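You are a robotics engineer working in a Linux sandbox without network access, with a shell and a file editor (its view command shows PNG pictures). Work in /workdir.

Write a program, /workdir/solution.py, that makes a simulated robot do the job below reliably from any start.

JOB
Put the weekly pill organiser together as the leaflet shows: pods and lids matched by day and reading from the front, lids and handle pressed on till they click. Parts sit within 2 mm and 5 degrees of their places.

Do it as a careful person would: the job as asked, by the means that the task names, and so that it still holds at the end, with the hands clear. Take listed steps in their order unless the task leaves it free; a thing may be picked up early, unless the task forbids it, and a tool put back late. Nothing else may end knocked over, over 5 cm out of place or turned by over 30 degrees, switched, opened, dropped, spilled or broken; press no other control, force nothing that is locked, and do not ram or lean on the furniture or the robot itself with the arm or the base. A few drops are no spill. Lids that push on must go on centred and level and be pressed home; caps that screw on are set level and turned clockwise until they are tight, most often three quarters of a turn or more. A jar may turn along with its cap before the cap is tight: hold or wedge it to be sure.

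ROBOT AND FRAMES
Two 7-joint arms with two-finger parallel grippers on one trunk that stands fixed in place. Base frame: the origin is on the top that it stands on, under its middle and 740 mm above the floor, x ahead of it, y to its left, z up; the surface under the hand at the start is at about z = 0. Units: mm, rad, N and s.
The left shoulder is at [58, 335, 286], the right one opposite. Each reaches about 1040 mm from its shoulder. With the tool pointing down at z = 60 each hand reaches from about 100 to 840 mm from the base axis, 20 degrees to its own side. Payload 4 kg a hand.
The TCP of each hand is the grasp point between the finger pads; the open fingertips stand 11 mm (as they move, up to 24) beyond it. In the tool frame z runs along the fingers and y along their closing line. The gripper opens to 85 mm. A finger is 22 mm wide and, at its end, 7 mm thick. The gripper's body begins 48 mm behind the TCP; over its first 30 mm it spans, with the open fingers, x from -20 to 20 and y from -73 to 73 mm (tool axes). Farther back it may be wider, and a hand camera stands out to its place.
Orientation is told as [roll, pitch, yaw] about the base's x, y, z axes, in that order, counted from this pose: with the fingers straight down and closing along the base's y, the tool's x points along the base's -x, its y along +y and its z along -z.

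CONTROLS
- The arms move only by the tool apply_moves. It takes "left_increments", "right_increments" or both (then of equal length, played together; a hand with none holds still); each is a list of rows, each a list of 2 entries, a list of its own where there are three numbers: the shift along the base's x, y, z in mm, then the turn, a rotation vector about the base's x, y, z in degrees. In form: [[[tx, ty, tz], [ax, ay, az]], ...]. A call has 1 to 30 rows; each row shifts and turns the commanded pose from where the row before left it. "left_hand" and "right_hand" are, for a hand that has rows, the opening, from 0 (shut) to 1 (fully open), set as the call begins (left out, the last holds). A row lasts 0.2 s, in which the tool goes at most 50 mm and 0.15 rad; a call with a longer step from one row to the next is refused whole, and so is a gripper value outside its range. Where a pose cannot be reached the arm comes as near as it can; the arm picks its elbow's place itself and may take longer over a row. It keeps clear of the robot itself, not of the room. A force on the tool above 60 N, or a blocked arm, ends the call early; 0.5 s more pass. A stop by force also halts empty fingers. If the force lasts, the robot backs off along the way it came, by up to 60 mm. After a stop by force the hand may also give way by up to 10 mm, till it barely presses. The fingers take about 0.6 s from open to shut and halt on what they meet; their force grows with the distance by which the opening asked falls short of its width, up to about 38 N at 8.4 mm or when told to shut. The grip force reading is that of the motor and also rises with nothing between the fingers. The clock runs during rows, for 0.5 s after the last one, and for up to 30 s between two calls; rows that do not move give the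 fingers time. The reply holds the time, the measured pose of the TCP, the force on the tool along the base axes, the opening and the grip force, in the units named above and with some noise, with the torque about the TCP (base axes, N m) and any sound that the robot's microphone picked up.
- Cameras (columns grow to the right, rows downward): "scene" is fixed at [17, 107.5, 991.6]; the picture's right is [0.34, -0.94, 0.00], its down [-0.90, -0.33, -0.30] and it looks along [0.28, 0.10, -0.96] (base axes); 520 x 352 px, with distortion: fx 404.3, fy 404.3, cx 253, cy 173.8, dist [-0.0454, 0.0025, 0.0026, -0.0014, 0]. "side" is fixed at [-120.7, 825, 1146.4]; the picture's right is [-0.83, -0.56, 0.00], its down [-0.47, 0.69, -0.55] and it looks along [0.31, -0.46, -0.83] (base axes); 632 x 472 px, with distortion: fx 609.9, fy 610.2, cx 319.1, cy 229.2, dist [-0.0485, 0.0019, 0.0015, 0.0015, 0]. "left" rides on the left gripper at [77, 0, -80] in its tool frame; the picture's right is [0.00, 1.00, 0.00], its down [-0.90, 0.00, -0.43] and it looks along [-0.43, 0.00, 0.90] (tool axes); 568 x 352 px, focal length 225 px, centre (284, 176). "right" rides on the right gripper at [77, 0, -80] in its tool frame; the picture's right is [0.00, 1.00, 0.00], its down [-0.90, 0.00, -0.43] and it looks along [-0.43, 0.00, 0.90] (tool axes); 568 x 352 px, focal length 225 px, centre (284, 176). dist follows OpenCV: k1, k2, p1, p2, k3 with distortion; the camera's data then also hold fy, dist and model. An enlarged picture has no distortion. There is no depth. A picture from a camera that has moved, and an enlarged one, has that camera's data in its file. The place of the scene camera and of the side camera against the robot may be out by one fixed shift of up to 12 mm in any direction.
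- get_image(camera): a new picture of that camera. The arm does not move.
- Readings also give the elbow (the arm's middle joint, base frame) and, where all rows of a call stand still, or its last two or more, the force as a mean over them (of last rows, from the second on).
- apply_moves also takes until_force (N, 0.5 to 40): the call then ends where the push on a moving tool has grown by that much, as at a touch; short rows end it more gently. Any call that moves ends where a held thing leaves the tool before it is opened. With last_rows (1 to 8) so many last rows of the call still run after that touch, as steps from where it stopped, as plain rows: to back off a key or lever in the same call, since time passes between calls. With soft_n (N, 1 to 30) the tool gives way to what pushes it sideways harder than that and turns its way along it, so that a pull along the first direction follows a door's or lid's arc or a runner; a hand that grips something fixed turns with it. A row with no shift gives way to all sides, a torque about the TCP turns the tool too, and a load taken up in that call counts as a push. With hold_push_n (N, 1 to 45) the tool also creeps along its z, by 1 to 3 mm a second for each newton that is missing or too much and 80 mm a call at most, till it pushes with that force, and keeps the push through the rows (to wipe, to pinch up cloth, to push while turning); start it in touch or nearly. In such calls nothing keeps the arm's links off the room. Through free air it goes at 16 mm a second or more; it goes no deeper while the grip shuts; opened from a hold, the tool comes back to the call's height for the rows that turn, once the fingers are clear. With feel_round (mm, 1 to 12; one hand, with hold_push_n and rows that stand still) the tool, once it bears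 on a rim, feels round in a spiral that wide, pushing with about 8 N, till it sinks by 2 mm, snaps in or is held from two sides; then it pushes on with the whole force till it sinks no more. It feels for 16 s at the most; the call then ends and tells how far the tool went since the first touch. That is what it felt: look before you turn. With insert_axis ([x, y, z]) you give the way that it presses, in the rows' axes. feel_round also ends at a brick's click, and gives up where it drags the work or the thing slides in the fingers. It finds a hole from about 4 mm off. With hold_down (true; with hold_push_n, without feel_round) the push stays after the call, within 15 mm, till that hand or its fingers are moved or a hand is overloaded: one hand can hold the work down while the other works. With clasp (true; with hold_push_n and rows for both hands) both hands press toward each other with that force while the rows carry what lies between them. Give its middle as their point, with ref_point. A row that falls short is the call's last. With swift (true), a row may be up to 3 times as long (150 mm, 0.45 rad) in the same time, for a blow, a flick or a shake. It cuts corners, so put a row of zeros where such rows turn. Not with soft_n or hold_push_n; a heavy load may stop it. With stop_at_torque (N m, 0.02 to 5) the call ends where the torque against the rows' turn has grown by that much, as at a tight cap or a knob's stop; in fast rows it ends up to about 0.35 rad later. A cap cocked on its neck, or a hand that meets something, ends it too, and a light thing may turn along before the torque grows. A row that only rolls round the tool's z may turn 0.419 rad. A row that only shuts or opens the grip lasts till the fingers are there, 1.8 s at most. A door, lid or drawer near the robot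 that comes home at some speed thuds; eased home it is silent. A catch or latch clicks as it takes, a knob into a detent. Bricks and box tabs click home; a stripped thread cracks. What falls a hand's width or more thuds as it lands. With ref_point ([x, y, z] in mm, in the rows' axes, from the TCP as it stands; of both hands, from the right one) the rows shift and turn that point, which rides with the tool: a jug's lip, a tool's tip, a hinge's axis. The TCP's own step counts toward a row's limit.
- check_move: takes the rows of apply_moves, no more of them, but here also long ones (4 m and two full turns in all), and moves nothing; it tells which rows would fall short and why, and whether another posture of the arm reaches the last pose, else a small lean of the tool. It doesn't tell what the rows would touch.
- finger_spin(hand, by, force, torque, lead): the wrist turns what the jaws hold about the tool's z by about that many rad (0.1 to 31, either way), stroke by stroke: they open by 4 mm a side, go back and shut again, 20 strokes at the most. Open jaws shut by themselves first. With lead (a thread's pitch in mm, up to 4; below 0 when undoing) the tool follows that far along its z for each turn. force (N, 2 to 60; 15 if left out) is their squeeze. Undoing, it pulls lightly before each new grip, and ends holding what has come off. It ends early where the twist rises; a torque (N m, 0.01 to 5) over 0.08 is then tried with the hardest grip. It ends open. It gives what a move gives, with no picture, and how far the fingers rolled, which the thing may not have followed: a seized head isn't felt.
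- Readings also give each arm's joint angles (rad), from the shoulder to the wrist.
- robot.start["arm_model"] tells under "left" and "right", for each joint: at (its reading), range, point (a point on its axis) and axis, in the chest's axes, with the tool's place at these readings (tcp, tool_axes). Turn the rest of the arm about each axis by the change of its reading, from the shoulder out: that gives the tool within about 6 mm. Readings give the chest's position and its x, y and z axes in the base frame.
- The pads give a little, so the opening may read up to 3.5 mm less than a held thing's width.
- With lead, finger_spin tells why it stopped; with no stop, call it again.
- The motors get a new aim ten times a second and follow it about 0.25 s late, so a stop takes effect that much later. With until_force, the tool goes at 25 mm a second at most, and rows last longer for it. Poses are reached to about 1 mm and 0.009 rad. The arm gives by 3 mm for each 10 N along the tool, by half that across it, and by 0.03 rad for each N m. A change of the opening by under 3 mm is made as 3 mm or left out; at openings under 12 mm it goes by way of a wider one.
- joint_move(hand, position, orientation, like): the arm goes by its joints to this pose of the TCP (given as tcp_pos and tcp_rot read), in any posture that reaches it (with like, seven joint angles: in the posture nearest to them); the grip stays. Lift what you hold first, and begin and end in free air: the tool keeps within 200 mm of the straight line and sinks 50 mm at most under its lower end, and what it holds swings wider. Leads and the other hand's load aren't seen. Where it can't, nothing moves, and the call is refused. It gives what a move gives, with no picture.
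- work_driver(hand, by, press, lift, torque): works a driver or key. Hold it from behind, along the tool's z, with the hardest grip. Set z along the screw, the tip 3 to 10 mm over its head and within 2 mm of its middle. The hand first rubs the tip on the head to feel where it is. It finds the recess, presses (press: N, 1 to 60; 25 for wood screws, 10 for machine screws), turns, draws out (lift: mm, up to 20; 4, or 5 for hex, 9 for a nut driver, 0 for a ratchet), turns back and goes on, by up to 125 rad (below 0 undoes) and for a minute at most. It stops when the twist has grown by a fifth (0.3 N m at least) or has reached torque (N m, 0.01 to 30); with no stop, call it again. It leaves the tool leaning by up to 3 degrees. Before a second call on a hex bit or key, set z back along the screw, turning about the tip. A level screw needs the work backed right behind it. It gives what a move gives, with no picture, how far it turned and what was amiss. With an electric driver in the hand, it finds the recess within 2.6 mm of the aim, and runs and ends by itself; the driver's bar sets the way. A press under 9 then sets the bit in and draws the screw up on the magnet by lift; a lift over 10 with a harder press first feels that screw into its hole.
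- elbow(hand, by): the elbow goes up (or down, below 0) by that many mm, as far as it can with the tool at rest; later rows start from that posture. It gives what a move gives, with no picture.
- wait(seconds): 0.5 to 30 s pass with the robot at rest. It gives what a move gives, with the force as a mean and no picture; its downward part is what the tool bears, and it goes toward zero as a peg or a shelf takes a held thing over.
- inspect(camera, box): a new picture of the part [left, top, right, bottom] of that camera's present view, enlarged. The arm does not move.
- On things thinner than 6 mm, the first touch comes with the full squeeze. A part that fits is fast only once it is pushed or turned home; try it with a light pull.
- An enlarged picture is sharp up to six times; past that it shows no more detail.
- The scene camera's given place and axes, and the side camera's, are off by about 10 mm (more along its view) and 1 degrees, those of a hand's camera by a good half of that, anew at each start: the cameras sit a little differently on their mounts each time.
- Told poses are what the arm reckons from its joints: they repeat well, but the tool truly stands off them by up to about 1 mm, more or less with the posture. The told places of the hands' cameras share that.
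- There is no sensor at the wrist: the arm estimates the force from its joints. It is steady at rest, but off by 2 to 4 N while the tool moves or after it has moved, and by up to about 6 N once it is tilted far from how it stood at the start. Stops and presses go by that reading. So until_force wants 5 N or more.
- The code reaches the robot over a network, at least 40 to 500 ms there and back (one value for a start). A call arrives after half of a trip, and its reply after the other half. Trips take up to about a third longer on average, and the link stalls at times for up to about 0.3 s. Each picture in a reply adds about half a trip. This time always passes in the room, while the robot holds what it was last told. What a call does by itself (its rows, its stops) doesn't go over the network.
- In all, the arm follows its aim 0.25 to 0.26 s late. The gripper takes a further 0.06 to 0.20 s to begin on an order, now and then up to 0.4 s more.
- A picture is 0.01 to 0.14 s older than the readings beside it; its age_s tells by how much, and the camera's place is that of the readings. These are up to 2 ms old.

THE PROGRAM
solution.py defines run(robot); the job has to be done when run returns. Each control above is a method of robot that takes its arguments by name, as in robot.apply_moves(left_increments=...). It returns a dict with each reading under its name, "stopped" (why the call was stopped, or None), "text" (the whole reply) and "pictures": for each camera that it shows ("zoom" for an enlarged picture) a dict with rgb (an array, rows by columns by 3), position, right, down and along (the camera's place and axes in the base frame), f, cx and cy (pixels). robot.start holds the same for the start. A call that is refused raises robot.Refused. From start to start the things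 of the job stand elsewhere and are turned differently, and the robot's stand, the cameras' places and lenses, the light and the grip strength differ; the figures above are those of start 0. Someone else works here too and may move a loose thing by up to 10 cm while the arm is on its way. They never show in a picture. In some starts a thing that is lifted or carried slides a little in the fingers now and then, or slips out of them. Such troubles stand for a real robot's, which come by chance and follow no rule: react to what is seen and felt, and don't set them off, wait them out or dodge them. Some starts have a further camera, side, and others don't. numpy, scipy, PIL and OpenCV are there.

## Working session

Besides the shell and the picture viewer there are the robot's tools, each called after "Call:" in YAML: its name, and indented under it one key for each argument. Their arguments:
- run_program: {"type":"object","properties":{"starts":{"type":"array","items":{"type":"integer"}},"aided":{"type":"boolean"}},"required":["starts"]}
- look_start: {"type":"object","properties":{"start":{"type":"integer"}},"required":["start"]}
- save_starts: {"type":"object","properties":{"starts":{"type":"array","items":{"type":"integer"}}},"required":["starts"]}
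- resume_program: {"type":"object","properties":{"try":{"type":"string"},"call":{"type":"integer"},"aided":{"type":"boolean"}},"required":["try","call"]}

Start 0 reads:
t: 0.0
left_tcp_pos: [378.7, 566.1, 342.7]
left_tcp_rot: [0.0, 0.0, 0.0]
left_force: [0.0, 0.0, 0.0]
left_ft_torque: [0.0, 0.0, 0.0]
left_width: 85.3
left_finger_force: 0.0
left_joint angles: [-0.351, 0.204, 0.367, 1.522, -0.073, 1.428, -2.421]
left_elbow: [140.9, 365.9, 696.9]
right_tcp_pos: [374.5, 34.7, 320.9]
right_tcp_rot: [0.002, 0.0, 0.0]
right_force: [0.0, 0.0, 0.0]
right_ft_torque: [0.0, 0.0, 0.0]
right_width: 85.3
right_finger_force: 0.0
right_joint angles: [0.862, 0.414, 0.01, 1.286, -0.005, 1.44, 2.29]
right_elbow: [174.1, -205.0, 671.1]
chest position: [0.0, 0.0, 285.7]
chest axes: [[1.0, 0.0, 0.0], [0.0, 1.0, 0.0], [0.0, 0.0, 1.0]]
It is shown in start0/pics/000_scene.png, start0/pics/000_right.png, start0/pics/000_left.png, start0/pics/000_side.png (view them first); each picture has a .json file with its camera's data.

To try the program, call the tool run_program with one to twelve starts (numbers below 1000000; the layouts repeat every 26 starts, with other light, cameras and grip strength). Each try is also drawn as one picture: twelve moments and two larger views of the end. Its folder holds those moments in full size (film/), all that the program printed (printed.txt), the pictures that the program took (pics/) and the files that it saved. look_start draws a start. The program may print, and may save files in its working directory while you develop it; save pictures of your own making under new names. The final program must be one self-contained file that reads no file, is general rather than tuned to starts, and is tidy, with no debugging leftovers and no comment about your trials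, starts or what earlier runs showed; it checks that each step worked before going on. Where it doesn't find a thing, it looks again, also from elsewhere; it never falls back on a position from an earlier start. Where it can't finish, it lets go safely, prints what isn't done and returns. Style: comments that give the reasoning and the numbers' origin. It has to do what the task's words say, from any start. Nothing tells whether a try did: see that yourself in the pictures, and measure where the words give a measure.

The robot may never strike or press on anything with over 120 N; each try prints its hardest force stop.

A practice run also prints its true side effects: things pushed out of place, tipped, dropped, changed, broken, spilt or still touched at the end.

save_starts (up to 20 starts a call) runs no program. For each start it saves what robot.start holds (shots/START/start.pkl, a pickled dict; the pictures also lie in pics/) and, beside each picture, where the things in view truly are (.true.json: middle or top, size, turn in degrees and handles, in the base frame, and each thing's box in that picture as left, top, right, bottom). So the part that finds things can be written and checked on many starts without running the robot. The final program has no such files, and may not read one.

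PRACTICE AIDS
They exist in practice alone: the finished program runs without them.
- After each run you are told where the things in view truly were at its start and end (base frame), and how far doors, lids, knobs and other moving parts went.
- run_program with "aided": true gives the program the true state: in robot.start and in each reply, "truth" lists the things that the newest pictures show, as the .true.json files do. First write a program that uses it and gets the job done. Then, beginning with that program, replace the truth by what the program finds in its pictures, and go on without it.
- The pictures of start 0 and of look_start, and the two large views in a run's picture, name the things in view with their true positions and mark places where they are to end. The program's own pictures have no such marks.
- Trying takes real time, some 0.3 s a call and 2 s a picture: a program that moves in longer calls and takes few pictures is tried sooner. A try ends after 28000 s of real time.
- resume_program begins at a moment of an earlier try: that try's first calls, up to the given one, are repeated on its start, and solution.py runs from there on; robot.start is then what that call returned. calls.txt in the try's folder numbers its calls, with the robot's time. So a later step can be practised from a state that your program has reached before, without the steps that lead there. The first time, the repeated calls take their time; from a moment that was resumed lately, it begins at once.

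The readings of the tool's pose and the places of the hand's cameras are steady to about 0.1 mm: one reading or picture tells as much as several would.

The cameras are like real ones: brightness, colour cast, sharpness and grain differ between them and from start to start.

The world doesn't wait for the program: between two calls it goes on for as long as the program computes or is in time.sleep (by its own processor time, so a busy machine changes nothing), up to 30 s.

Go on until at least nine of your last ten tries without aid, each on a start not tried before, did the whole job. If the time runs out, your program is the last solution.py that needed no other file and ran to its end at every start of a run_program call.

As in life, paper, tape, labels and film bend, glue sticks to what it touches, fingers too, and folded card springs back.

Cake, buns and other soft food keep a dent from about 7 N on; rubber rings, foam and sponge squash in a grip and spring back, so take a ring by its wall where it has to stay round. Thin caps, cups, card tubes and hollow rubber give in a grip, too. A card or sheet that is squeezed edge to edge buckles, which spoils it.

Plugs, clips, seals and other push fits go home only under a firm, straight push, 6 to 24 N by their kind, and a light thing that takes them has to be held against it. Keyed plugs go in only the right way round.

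```bash
cd /workdir; ls -laR . | head -60; cat start0/pics/*.json; nproc; free -g; python3 -V
```

```text
.:
total 16
drwxr-xr-x  4 agent agent 4096 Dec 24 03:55 .
drwxr-xr-x 22 root  root  4096 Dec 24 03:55 ..
drwxr-xr-x  2 agent agent 4096 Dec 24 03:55 pics
drwxr-xr-x  3 agent agent 4096 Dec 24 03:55 start0

./pics:
total 8
drwxr-xr-x 2 agent agent 4096 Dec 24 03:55 .
drwxr-xr-x 4 agent agent 4096 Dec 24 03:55 ..

./start0:
total 12
drwxr-xr-x 3 agent agent 4096 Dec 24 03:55 .
drwxr-xr-x 4 agent agent 4096 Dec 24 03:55 ..
drwxr-xr-x 2 agent agent 4096 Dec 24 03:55 pics

./start0/pics:
total 1324
drwxr-xr-x 2 agent agent   4096 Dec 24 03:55 .
drwxr-xr-x 3 agent agent   4096 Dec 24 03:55 ..
-rw-r--r-- 1 agent agent    194 Jan  1  1970 000_left.json
-rw-r--r-- 1 agent agent 306225 Jan  1  1970 000_left.png
-rw-r--r-- 1 agent agent    188 Jan  1  1970 000_right.json
-rw-r--r-- 1 agent agent 310947 Jan  1  1970 000_right.png
-rw-r--r-- 1 agent agent    272 Jan  1  1970 000_scene.json
-rw-r--r-- 1 agent agent 274929 Jan  1  1970 000_scene.png
-rw-r--r-- 1 agent agent    276 Jan  1  1970 000_side.json
-rw-r--r-- 1 agent agent 433442 Jan  1  1970 000_side.png
{"position": [302.3, 566.1, 422.1], "right": [-0.0006, 1.0, -0.0009], "down": [0.9027, 0.0009, 0.4303], "along": [0.4303, -0.0006, -0.9027], "f": 224.9, "cx": 284.0, "cy": 176.0, "age_s": 0.035}{"position": [297.4, 35.6, 400.4], "right": [0.0, 1.0, 0.0003], "down": [0.9025, -0.0002, 0.4308], "along": [0.4308, 0.0003, -0.9025], "f": 224.9, "cx": 284.0, "cy": 176.0, "age_s": 0.053}{"position": [17.0, 107.5, 991.6], "right": [0.3438, -0.939, 0.0], "down": [-0.8968, -0.3284, -0.2964], "along": [0.2784, 0.1019, -0.9551], "f": 404.3, "cx": 253.0, "cy": 173.8, "fy": 404.3, "dist": [-0.0454, 0.0025, 0.0026, -0.0014, 0], "model":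 "radial", "age_s": 0.051}{"position": [-120.7, 825.0, 1146.4], "right": [-0.8274, -0.5616, 0.0], "down": [-0.4681, 0.6896, -0.5526], "along": [0.3104, -0.4572, -0.8334], "f": 609.9, "cx": 319.1, "cy": 229.2, "fy": 610.2, "dist": [-0.0485, 0.0019, 0.0015, 0.0015, 0], "model": "radial", "age_s": 0.075}2
               total        used        free      shared  buff/cache   available
Mem:               3           0           3           0           0           3
Swap:              0           0           0
Python 3.13.15
```

View /workdir/start0/pics/000_scene.png

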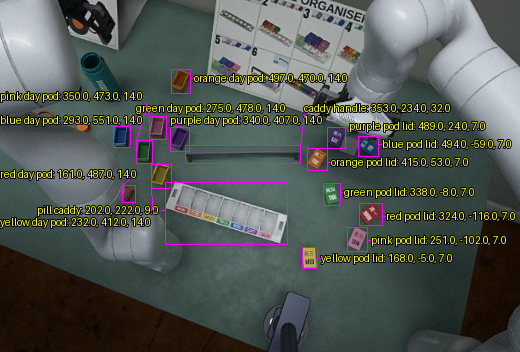

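View /workdir/start0/pics/000_right.png

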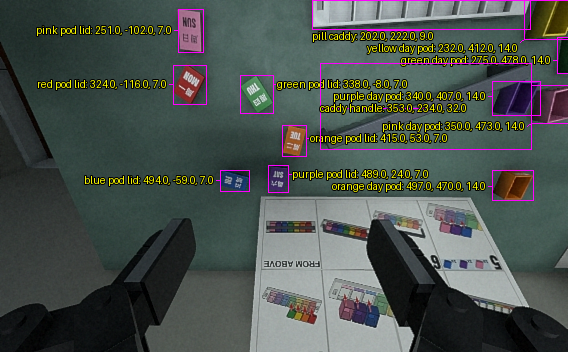

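View /workdir/start0/pics/000_left.png

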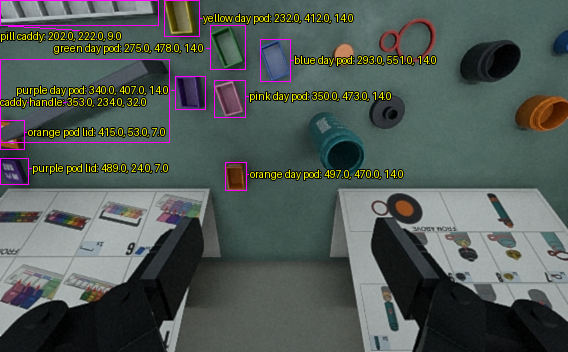

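View /workdir/start0/pics/000_side.png

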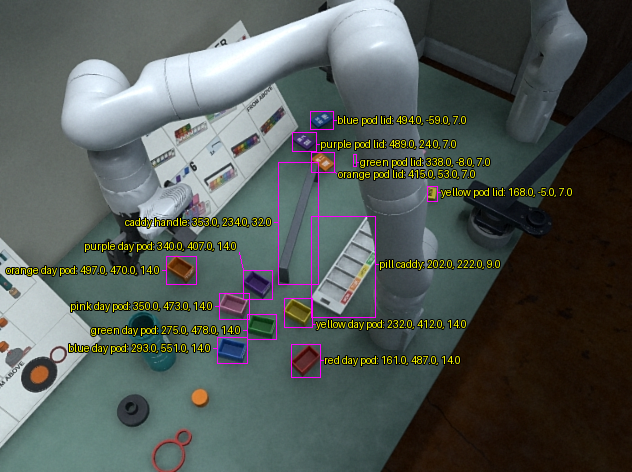

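Call:
save_starts:
  starts: [0,1,2,3,4,5,6,7,8,9,10,11,12]

```text
shots/0: start.pkl, pics/000_scene.true.json, pics/000_right.true.json, pics/000_left.true.json, pics/000_side.true.json
shots/1: start.pkl, pics/000_scene.true.json, pics/000_right.true.json, pics/000_left.true.json, pics/000_side.true.json
shots/2: start.pkl, pics/000_scene.true.json, pics/000_right.true.json, pics/000_left.true.json, pics/000_side.true.json
shots/3: start.pkl, pics/000_scene.true.json, pics/000_right.true.json, pics/000_left.true.json, pics/000_side.true.json
shots/4: start.pkl, pics/000_scene.true.json, pics/000_right.true.json, pics/000_left.true.json, pics/000_side.true.json
shots/5: start.pkl, pics/000_scene.true.json, pics/000_right.true.json, pics/000_left.true.json, pics/000_side.true.json
shots/6: start.pkl, pics/000_scene.true.json, pics/000_right.true.json, pics/000_left.true.json, pics/000_side.true.json
shots/7: start.pkl, pics/000_scene.true.json, pics/000_right.true.json, pics/000_left.true.json, pics/000_side.true.json
shots/8: start.pkl, pics/000_scene.true.json, pics/000_right.true.json, pics/000_left.true.json, pics/000_side.true.json
shots/9: start.pkl, pics/000_scene.true.json, pics/000_right.true.json, pics/000_left.true.json, pics/000_side.true.json
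shots/10: start.pkl, pics/000_scene.true.json, pics/000_right.true.json, pics/000_left.true.json, pics/000_side.true.json
shots/11: start.pkl, pics/000_scene.true.json, pics/000_right.true.json, pics/000_left.true.json, pics/000_side.true.json
shots/12: start.pkl, pics/000_scene.true.json, pics/000_right.true.json, pics/000_left.true.json, pics/000_side.true.json
```

```bash
cd /workdir; ls shots/0/pics; cat shots/0/pics/000_scene.true.json; echo; python3 -c "
import pickle
s=pickle.load(open('shots/0/start.pkl','rb'))
for k,v in s.items():
    if k=='pictures':
        for c,p in v.items(): print(c,{a:(b.shape if a=='rgb' else b) for a,b in p.items()})
    else: print(k,':',v)
"; pip list 2>/dev/null
```

```text
000_left.json
000_left.png
000_left.true.json
000_right.json
000_right.png
000_right.true.json
000_scene.json
000_scene.png
000_scene.true.json
000_side.json
000_side.png
000_side.true.json
{"time_s": 0.0, "things": [{"name": "pill caddy", "centre": [202.0, 222.0, 9.0], "size": [296.0, 72.0, 17.0], "yaw": -87.0, "tilt": 0, "foot_top_z": [0.0, 17.0], "box": [165, 182, 287, 244]}, {"name": "red day pod", "centre": [161.0, 487.0, 14.0], "size": [32.0, 50.0, 28.0], "yaw": -11.0, "tilt": 0, "foot_top_z": [0.0, 28.0], "box": [122, 185, 135, 202]}, {"name": "orange day pod", "centre": [497.0, 470.0, 14.0], "size": [32.0, 50.0, 28.0], "yaw": -89.0, "tilt": 0, "foot_top_z": [0.0, 28.0], "box": [171, 69, 190, 93]}, {"name": "yellow day pod", "centre": [232.0, 412.0, 14.0], "size": [32.0, 50.0, 28.0], "yaw": -87.0, "tilt": 0, "foot_top_z": [0.0, 28.0], "box": [151, 164, 171, 188]}, {"name": "green day pod", "centre": [275.0, 478.0, 14.0], "size": [32.0, 50.0, 28.0], "yaw": -70.0, "tilt": 0, "foot_top_z": [0.0, 28.0], "box": [136, 140, 152, 163]}, {"name": "blue day pod",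 "centre": [293.0, 551.0, 14.0], "size": [32.0, 50.0, 28.0], "yaw": -70.0, "tilt": 0, "foot_top_z": [0.0, 28.0], "box": [113, 126, 130, 147]}, {"name": "purple day pod", "centre": [340.0, 407.0, 14.0], "size": [32.0, 50.0, 28.0], "yaw": -90.0, "tilt": 0, "foot_top_z": [0.0, 28.0], "box": [170, 127, 189, 151]}, {"name": "pink day pod", "centre": [350.0, 473.0, 14.0], "size": [32.0, 50.0, 28.0], "yaw": -75.0, "tilt": 0, "foot_top_z": [0.0, 28.0], "box": [149, 116, 166, 139]}, {"name": "red pod lid", "centre": [324.0, -116.0, 7.0], "size": [32.0, 50.0, 13.0], "yaw": -126.0, "tilt": 0, "foot_top_z": [0.0, 13.0], "box": [359, 203, 382, 225]}, {"name": "orange pod lid", "centre": [415.0, 53.0, 7.0], "size": [32.0, 50.0, 13.0], "yaw": -102.0, "tilt": 0, "foot_top_z": [0.0, 13.0], "box": [307, 148, 327, 170]}, {"name": "yellow pod lid", "centre": [168.0, -5.0, 7.0], "size": [32.0, 50.0, 13.0], "yaw": -68.0, "tilt": 0, "foot_top_z": [0.0, 13.0], "box": [302, 247, 317, 268]}, {"name": "green pod lid", "centre": [338.0, -8.0, 7.0], "size": [32.0, 50.0, 13.0], "yaw": -58.0, "tilt": 0, "foot_top_z": [0.0, 13.0], "box": [323, 183, 340, 205]}, {"name": "blue pod lid", "centre": [494.0, -59.0, 7.0], "size": [32.0, 50.0, 13.0], "yaw": -16.0, "tilt": 0, "foot_top_z": [0.0, 13.0], "box": [358, 136, 378, 156]}, {"name": "purple pod lid", "centre": [489.0, 24.0, 7.0], "size": [32.0, 50.0, 13.0], "yaw": -97.0, "tilt": 0, "foot_top_z": [0.0, 13.0], "box": [327, 127, 345, 148]}, {"name": "pink pod lid", "centre": [251.0, -102.0, 7.0], "size": [32.0, 50.0, 13.0], "yaw": -97.0, "tilt": 0, "foot_top_z": [0.0, 13.0], "box": [347, 227, 367, 251]}, {"name": "caddy handle", "centre": [353.0, 234.0, 32.0], "size": [284.0, 20.0, 64.0], "yaw": 111.0, "tilt": 0, "foot_top_z": [0.0, 64.0], "box": [185, 145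, 300, 163]}]}
stopped : None
text : t: 0.0
left_tcp_pos: [378.7, 566.1, 342.7]
left_tcp_rot: [0.0, 0.0, 0.0]
left_force: [0.0, 0.0, 0.0]
left_ft_torque: [0.0, 0.0, 0.0]
left_width: 85.3
left_finger_force: 0.0
left_joint angles: [-0.351, 0.204, 0.367, 1.522, -0.073, 1.428, -2.421]
left_elbow: [140.9, 365.9, 696.9]
right_tcp_pos: [374.5, 34.7, 320.9]
right_tcp_rot: [0.002, 0.0, 0.0]
right_force: [0.0, 0.0, 0.0]
right_ft_torque: [0.0, 0.0, 0.0]
right_width: 85.3
right_finger_force: 0.0
right_joint angles: [0.862, 0.414, 0.01, 1.286, -0.005, 1.44, 2.29]
right_elbow: [174.1, -205.0, 671.1]
chest position: [0.0, 0.0, 285.7]
chest axes: [[1.0, 0.0, 0.0], [0.0, 1.0, 0.0], [0.0, 0.0, 1.0]]
t : 0.0
left_tcp_pos : [378.7, 566.1, 342.7]
left_tcp_rot : [0.0, 0.0, 0.0]
left_force : [0.0, 0.0, 0.0]
left_ft_torque : [0.0, 0.0, 0.0]
left_width : 85.3
left_finger_force : 0.0
left_joint angles : [-0.351, 0.204, 0.367, 1.522, -0.073, 1.428, -2.421]
left_elbow : [140.9, 365.9, 696.9]
right_tcp_pos : [374.5, 34.7, 320.9]
right_tcp_rot : [0.002, 0.0, 0.0]
right_force : [0.0, 0.0, 0.0]
right_ft_torque : [0.0, 0.0, 0.0]
right_width : 85.3
right_finger_force : 0.0
right_joint angles : [0.862, 0.414, 0.01, 1.286, -0.005, 1.44, 2.29]
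right_elbow : [174.1, -205.0, 671.1]
chest position : [0.0, 0.0, 285.7]
chest axes : [[1.0, 0.0, 0.0], [0.0, 1.0, 0.0], [0.0, 0.0, 1.0]]
scene {'position': array([ 17. , 107.5, 991.6]), 'right': array([ 0.3438, -0.939 ,  0.    ]), 'down': array([-0.8968, -0.3284, -0.2964]), 'along': array([ 0.2784,  0.1019, -0.9551]), 'f': 404.3, 'cx': 253.0, 'cy': 173.8, 'fy': 404.3, 'dist': array([-0.0454,  0.0025,  0.0026, -0.0014,  0.    ]), 'model': 'radial', 'age_s': 0.051, 'rgb': (352, 520, 3)}
right {'position': array([297.4,  35.6, 400.4]), 'right': array([0.e+00, 1.e+00, 3.e-04]), 'down': array([ 9.025e-01, -2.000e-04,  4.308e-01]), 'along': array([ 4.308e-01,  3.000e-04, -9.025e-01]), 'f': 224.9, 'cx': 284.0, 'cy': 176.0, 'age_s': 0.053, 'rgb': (352, 568, 3)}
left {'position': array([302.3, 566.1, 422.1]), 'right': array([-6.e-04,  1.e+00, -9.e-04]), 'down': array([9.027e-01, 9.000e-04, 4.303e-01]), 'along': array([ 4.303e-01, -6.000e-04, -9.027e-01]), 'f': 224.9, 'cx': 284.0, 'cy': 176.0, 'age_s': 0.035, 'rgb': (352, 568, 3)}
side {'position': array([-120.7,  825. , 1146.4]), 'right': array([-0.8274, -0.5616,  0.    ]), 'down': array([-0.4681,  0.6896, -0.5526]), 'along': array([ 0.3104, -0.4572, -0.8334]), 'f': 609.9, 'cx': 319.1, 'cy': 229.2, 'fy': 610.2, 'dist': array([-0.0485,  0.0019,  0.0015,  0.0015,  0.    ]), 'model': 'radial', 'age_s': 0.075, 'rgb': (472, 632, 3)}
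arm_model : {'left': {'at': [-0.35046, 0.20508, 0.36669, 1.5221, -0.07365, 1.42785, -2.42112], 'range': [[-3.05433, 3.05433], [-2.19911, 2.19911], [-3.05433, 3.05433], [0.03491, 2.53073], [-3.05433, 3.05433], [-2.04204, 2.04204], [-3.05433, 3.05433]], 'point': [[60.0, 330.0, -128.3], [58.2, 335.0, 0.0], [96.2, 355.7, 206.0], [140.6, 365.6, 411.5], [299.7, 496.9, 381.4], [378.6, 566.0, 366.4], [378.8, 565.9, 198.9]], 'axis': [[0.0, 0.0, -1.0], [-0.3433, 0.9392, 0.0], [0.1912, 0.0699, 0.9791], [-0.6502, 0.7563, 0.073], [0.7438, 0.6531, -0.1421], [-0.6598, 0.7514, 0.0001], [0.0003, 0.0003, -1.0]], 'slides': [False, False, False, False, False, False, False], 'tcp': [378.8, 566.0, 56.9], 'tool_axes': [[-1.0, -0.0001, -0.0003], [-0.0001, 1.0, 0.0003], [0.0003, 0.0003, -1.0]]}, 'right': {'at': [0.86202, 0.41364, 0.01012, 1.28613, -0.00471, 1.44025, 2.28917], 'range': [[-3.05433, 3.05433], [-2.19911, 2.19911], [-3.05433, 3.05433], [0.03491, 2.53073], [-3.05433, 3.05433], [-2.04204, 2.04204], [-3.05433, 3.05433]], 'point': [[60.0, -330.0, -128.3], [64.1, -333.5, 0.0], [124.0, -273.4, 192.7], [174.2, -205.1, 385.3], [305.5, -45.3, 358.5], [374.5, 33.9, 344.8], [374.4, 34.3, 177.4]], 'axis': [[0.0, 0.0, 1.0], [-0.7592, 0.6509, 0.0], [-0.2616, -0.3052, -0.9157], [-0.7531, 0.6579, -0.0041], [-0.6528, -0.7465, 0.1286], [-0.7527, 0.6583, 0.0007], [-0.0005, -0.0016, 1.0]], 'slides': [False, False, False, False, False, False, False], 'tcp': [374.5, 34.6, 35.3], 'tool_axes': [[-1.0, 0.0002, -0.0005], [0.0002, 1.0, 0.0016], [0.0005, 0.0016, -1.0]]}}
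```

Call:
save_starts:
  starts: [13,14,15,16,17,18,19,20,21,22,23,24,25]

```text
shots/13: start.pkl, pics/000_scene.true.json, pics/000_right.true.json, pics/000_left.true.json, pics/000_side.true.json
shots/14: start.pkl, pics/000_scene.true.json, pics/000_right.true.json, pics/000_left.true.json, pics/000_side.true.json
shots/15: start.pkl, pics/000_scene.true.json, pics/000_right.true.json, pics/000_left.true.json, pics/000_side.true.json
shots/16: start.pkl, pics/000_scene.true.json, pics/000_right.true.json, pics/000_left.true.json, pics/000_side.true.json
shots/17: start.pkl, pics/000_scene.true.json, pics/000_right.true.json, pics/000_left.true.json, pics/000_side.true.json
shots/18: start.pkl, pics/000_scene.true.json, pics/000_right.true.json, pics/000_left.true.json, pics/000_side.true.json
shots/19: start.pkl, pics/000_scene.true.json, pics/000_right.true.json, pics/000_left.true.json, pics/000_side.true.json
shots/20: start.pkl, pics/000_scene.true.json, pics/000_right.true.json, pics/000_left.true.json, pics/000_side.true.json
shots/21: start.pkl, pics/000_scene.true.json, pics/000_right.true.json, pics/000_left.true.json, pics/000_side.true.json
shots/22: start.pkl, pics/000_scene.true.json, pics/000_right.true.json, pics/000_left.true.json, pics/000_side.true.json
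shots/23: start.pkl, pics/000_scene.true.json, pics/000_right.true.json, pics/000_left.true.json, pics/000_side.true.json
shots/24: start.pkl, pics/000_scene.true.json, pics/000_right.true.json, pics/000_left.true.json, pics/000_side.true.json
shots/25: start.pkl, pics/000_scene.true.json, pics/000_right.true.json, pics/000_left.true.json, pics/000_side.true.json
```

```bash
cd /workdir; mkdir -p dev; cat > dev/mont.py <<'E'
import pickle, numpy as np, cv2, json, glob
for part,rng in enumerate([range(0,9),range(9,18),range(18,26)]):
    ims=[]
    for i in rng:
        s=pickle.load(open(f'shots/{i}/start.pkl','rb'))
        im=s['pictures']['scene']['rgb'][:,:,::-1].copy()
        print(i,{c:p['rgb'].shape for c,p in s['pictures'].items()}, s['left_tcp_pos'], s['right_tcp_pos'], s['chest position'], s['pictures']['scene']['position'], s['pictures']['left']['f'])
        im=cv2.resize(im,(620,420))
        cv2.putText(im,str(i),(5,25),0,0.9,(0,255,255),2)
        ims.append(im)
    while len(ims)<9: ims.append(ims[0]*0)
    cv2.imwrite(f'dev/m{part}.png',np.vstack([np.hstack(ims[k*3:k*3+3]) for k in range(3)]))
E
python3 dev/mont.py
```

```text
0 {'scene': (352, 520, 3), 'right': (352, 568, 3), 'left': (352, 568, 3), 'side': (472, 632, 3)} [378.7, 566.1, 342.7] [374.5, 34.7, 320.9] [0.0, 0.0, 285.7] [ 17.  107.5 991.6] 224.9
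1 {'scene': (352, 520, 3), 'right': (352, 568, 3), 'left': (352, 568, 3), 'side': (472, 632, 3)} [434.4, 149.1, 295.2] [415.0, -198.1, 343.9] [0.1, -0.0, 285.9] [-61.8  51.9 991.6] 224.9
2 {'scene': (352, 520, 3), 'right': (352, 568, 3), 'left': (352, 568, 3), 'side': (472, 632, 3)} [394.6, 487.3, 313.6] [376.2, 8.1, 247.7] [-0.2, -0.0, 285.8] [  43.3   43.4 1023.8] 224.9
3 {'scene': (352, 520, 3), 'right': (352, 568, 3), 'left': (352, 568, 3), 'side': (472, 632, 3)} [426.3, 459.3, 303.7] [456.9, -50.8, 245.5] [0.2, -0.1, 285.8] [  46.5    1.4 1053.7] 224.9
4 {'scene': (352, 520, 3), 'right': (352, 568, 3), 'left': (352, 568, 3), 'side': (472, 632, 3)} [503.3, 423.1, 275.2] [376.6, -17.9, 325.0] [0.1, -0.0, 285.8] [ 13.2  52.8 973.4] 224.9
5 {'scene': (352, 520, 3), 'right': (352, 568, 3), 'left': (352, 568, 3), 'side': (472, 632, 3)} [437.2, 142.1, 280.4] [482.3, -250.9, 296.6] [-0.0, -0.1, 285.8] [  1.8 -93.8 985.3] 224.9
6 {'scene': (352, 520, 3), 'right': (352, 568, 3), 'left': (352, 568, 3), 'side': (472, 632, 3)} [393.2, 464.7, 299.2] [369.7, 72.8, 347.9] [-0.0, 0.1, 285.9] [  10.9   52.2 1023.6] 224.9
7 {'scene': (352, 520, 3), 'right': (352, 568, 3), 'left': (352, 568, 3), 'side': (472, 632, 3)} [490.2, 235.5, 313.8] [425.5, -174.1, 324.5] [-0.2, -0.1, 285.9] [ 137.9  -99.  1000.5] 224.9
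8 {'scene': (352, 520, 3), 'right': (352, 568, 3), 'left': (352, 568, 3), 'side': (472, 632, 3)} [420.5, 186.3, 292.2] [406.6, -214.5, 273.6] [0.1, -0.0, 285.9] [-23.9 -10.7 994.1] 224.9
9 {'scene': (352, 520, 3), 'right': (352, 568, 3), 'left': (352, 568, 3), 'side': (472, 632, 3)} [483.7, 247.5, 279.6] [440.4, -132.8, 267.4] [-0.3, -0.1, 285.9] [-63.3  62.6 966.2] 224.9
10 {'scene': (352, 520, 3), 'right': (352, 568, 3), 'left': (352, 568, 3), 'side': (472, 632, 3)} [409.6, 209.1, 285.8] [498.8, -216.2, 306.2] [0.1, 0.1, 285.6] [ -87.6 -107.   989.4] 224.9
11 {'scene': (352, 520, 3), 'right': (352, 568, 3), 'left': (352, 568, 3), 'side': (472, 632, 3)} [455.0, 296.3, 261.8] [434.8, -148.8, 312.0] [0.0, 0.0, 285.8] [  90.1 -107.8 1010.7] 224.9
12 {'scene': (352, 520, 3), 'right': (352, 568, 3), 'left': (352, 568, 3), 'side': (472, 632, 3)} [511.6, 309.8, 267.1] [372.4, -49.3, 332.5] [0.0, 0.1, 285.6] [  49.1  -70.6 1023.2] 224.9
13 {'scene': (352, 520, 3), 'right': (352, 568, 3), 'left': (352, 568, 3), 'side': (472, 632, 3)} [437.3, 143.2, 267.2] [499.8, -308.8, 241.5] [0.0, 0.0, 285.7] [ -12.2  -84.5 1001.2] 224.9
14 {'scene': (352, 520, 3), 'right': (352, 568, 3), 'left': (352, 568, 3), 'side': (472, 632, 3)} [387.5, 493.3, 329.5] [376.1, 8.6, 276.9] [0.1, 0.0, 285.8] [ 141.9  121.2 1030.9] 224.9
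15 {'scene': (352, 520, 3), 'right': (352, 568, 3), 'left': (352, 568, 3), 'side': (472, 632, 3)} [542.5, -30.4, 282.6] [430.5, -617.5, 253.2] [-0.0, 0.1, 285.8] [ 117.7  -47.9 1018.8] 224.9
16 {'scene': (352, 520, 3), 'right': (352, 568, 3), 'left': (352, 568, 3), 'side': (472, 632, 3)} [446.6, 110.4, 294.6] [498.5, -216.8, 283.5] [-0.1, -0.1, 285.7] [  27.5  -22.3 1044.5] 224.9
17 {'scene': (352, 520, 3), 'right': (352, 568, 3), 'left': (352, 568, 3), 'side': (472, 632, 3)} [421.7, 183.7, 319.5] [486.3, -242.5, 313.9] [-0.0, 0.3, 285.8] [  23.9  127.1 1039.2] 224.9
18 {'scene': (352, 520, 3), 'right': (352, 568, 3), 'left': (352, 568, 3), 'side': (472, 632, 3)} [439.6, 134.4, 337.2] [428.2, -167.1, 296.1] [0.1, 0.1, 285.6] [  56.9  -41.6 1024.9] 224.9
19 {'scene': (352, 520, 3), 'right': (352, 568, 3), 'left': (352, 568, 3), 'side': (472, 632, 3)} [439.0, 136.3, 262.7] [479.4, -255.7, 324.2] [-0.0, -0.0, 285.8] [ 120.    -5.3 1021.5] 224.9
20 {'scene': (352, 520, 3), 'right': (352, 568, 3), 'left': (352, 568, 3), 'side': (472, 632, 3)} [462.5, 489.4, 325.0] [372.8, -51.1, 314.2] [-0.0, -0.1, 285.8] [ -63.2  -14.  1006.9] 224.9
21 {'scene': (352, 520, 3), 'right': (352, 568, 3), 'left': (352, 568, 3), 'side': (472, 632, 3)} [564.3, 398.3, 242.0] [375.1, -30.1, 341.4] [0.0, -0.1, 285.8] [-51.   33.5 991.8] 224.9
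22 {'scene': (352, 520, 3), 'right': (352, 568, 3), 'left': (352, 568, 3), 'side': (472, 632, 3)} [425.2, 175.1, 291.6] [482.3, -251.0, 304.9] [0.0, 0.1, 285.8] [  85.8   76.5 1033.8] 224.9
23 {'scene': (352, 520, 3), 'right': (352, 568, 3), 'left': (352, 568, 3), 'side': (472, 632, 3)} [382.0, 255.8, 332.9] [440.9, -130.2, 337.3] [0.1, 0.1, 285.9] [-68.   89.2 953.5] 224.9
24 {'scene': (352, 520, 3), 'right': (352, 568, 3), 'left': (352, 568, 3), 'side': (472, 632, 3)} [500.0, 407.2, 248.8] [452.3, -81.7, 316.0] [-0.1, -0.1, 285.8] [  86.4  -29.1 1027.1] 224.9
25 {'scene': (352, 520, 3), 'right': (352, 568, 3), 'left': (352, 568, 3), 'side': (472, 632, 3)} [391.3, 452.4, 328.6] [374.3, 36.7, 317.8] [-0.0, -0.0, 285.9] [-155.9  -68.7 1285.1] 224.9
```

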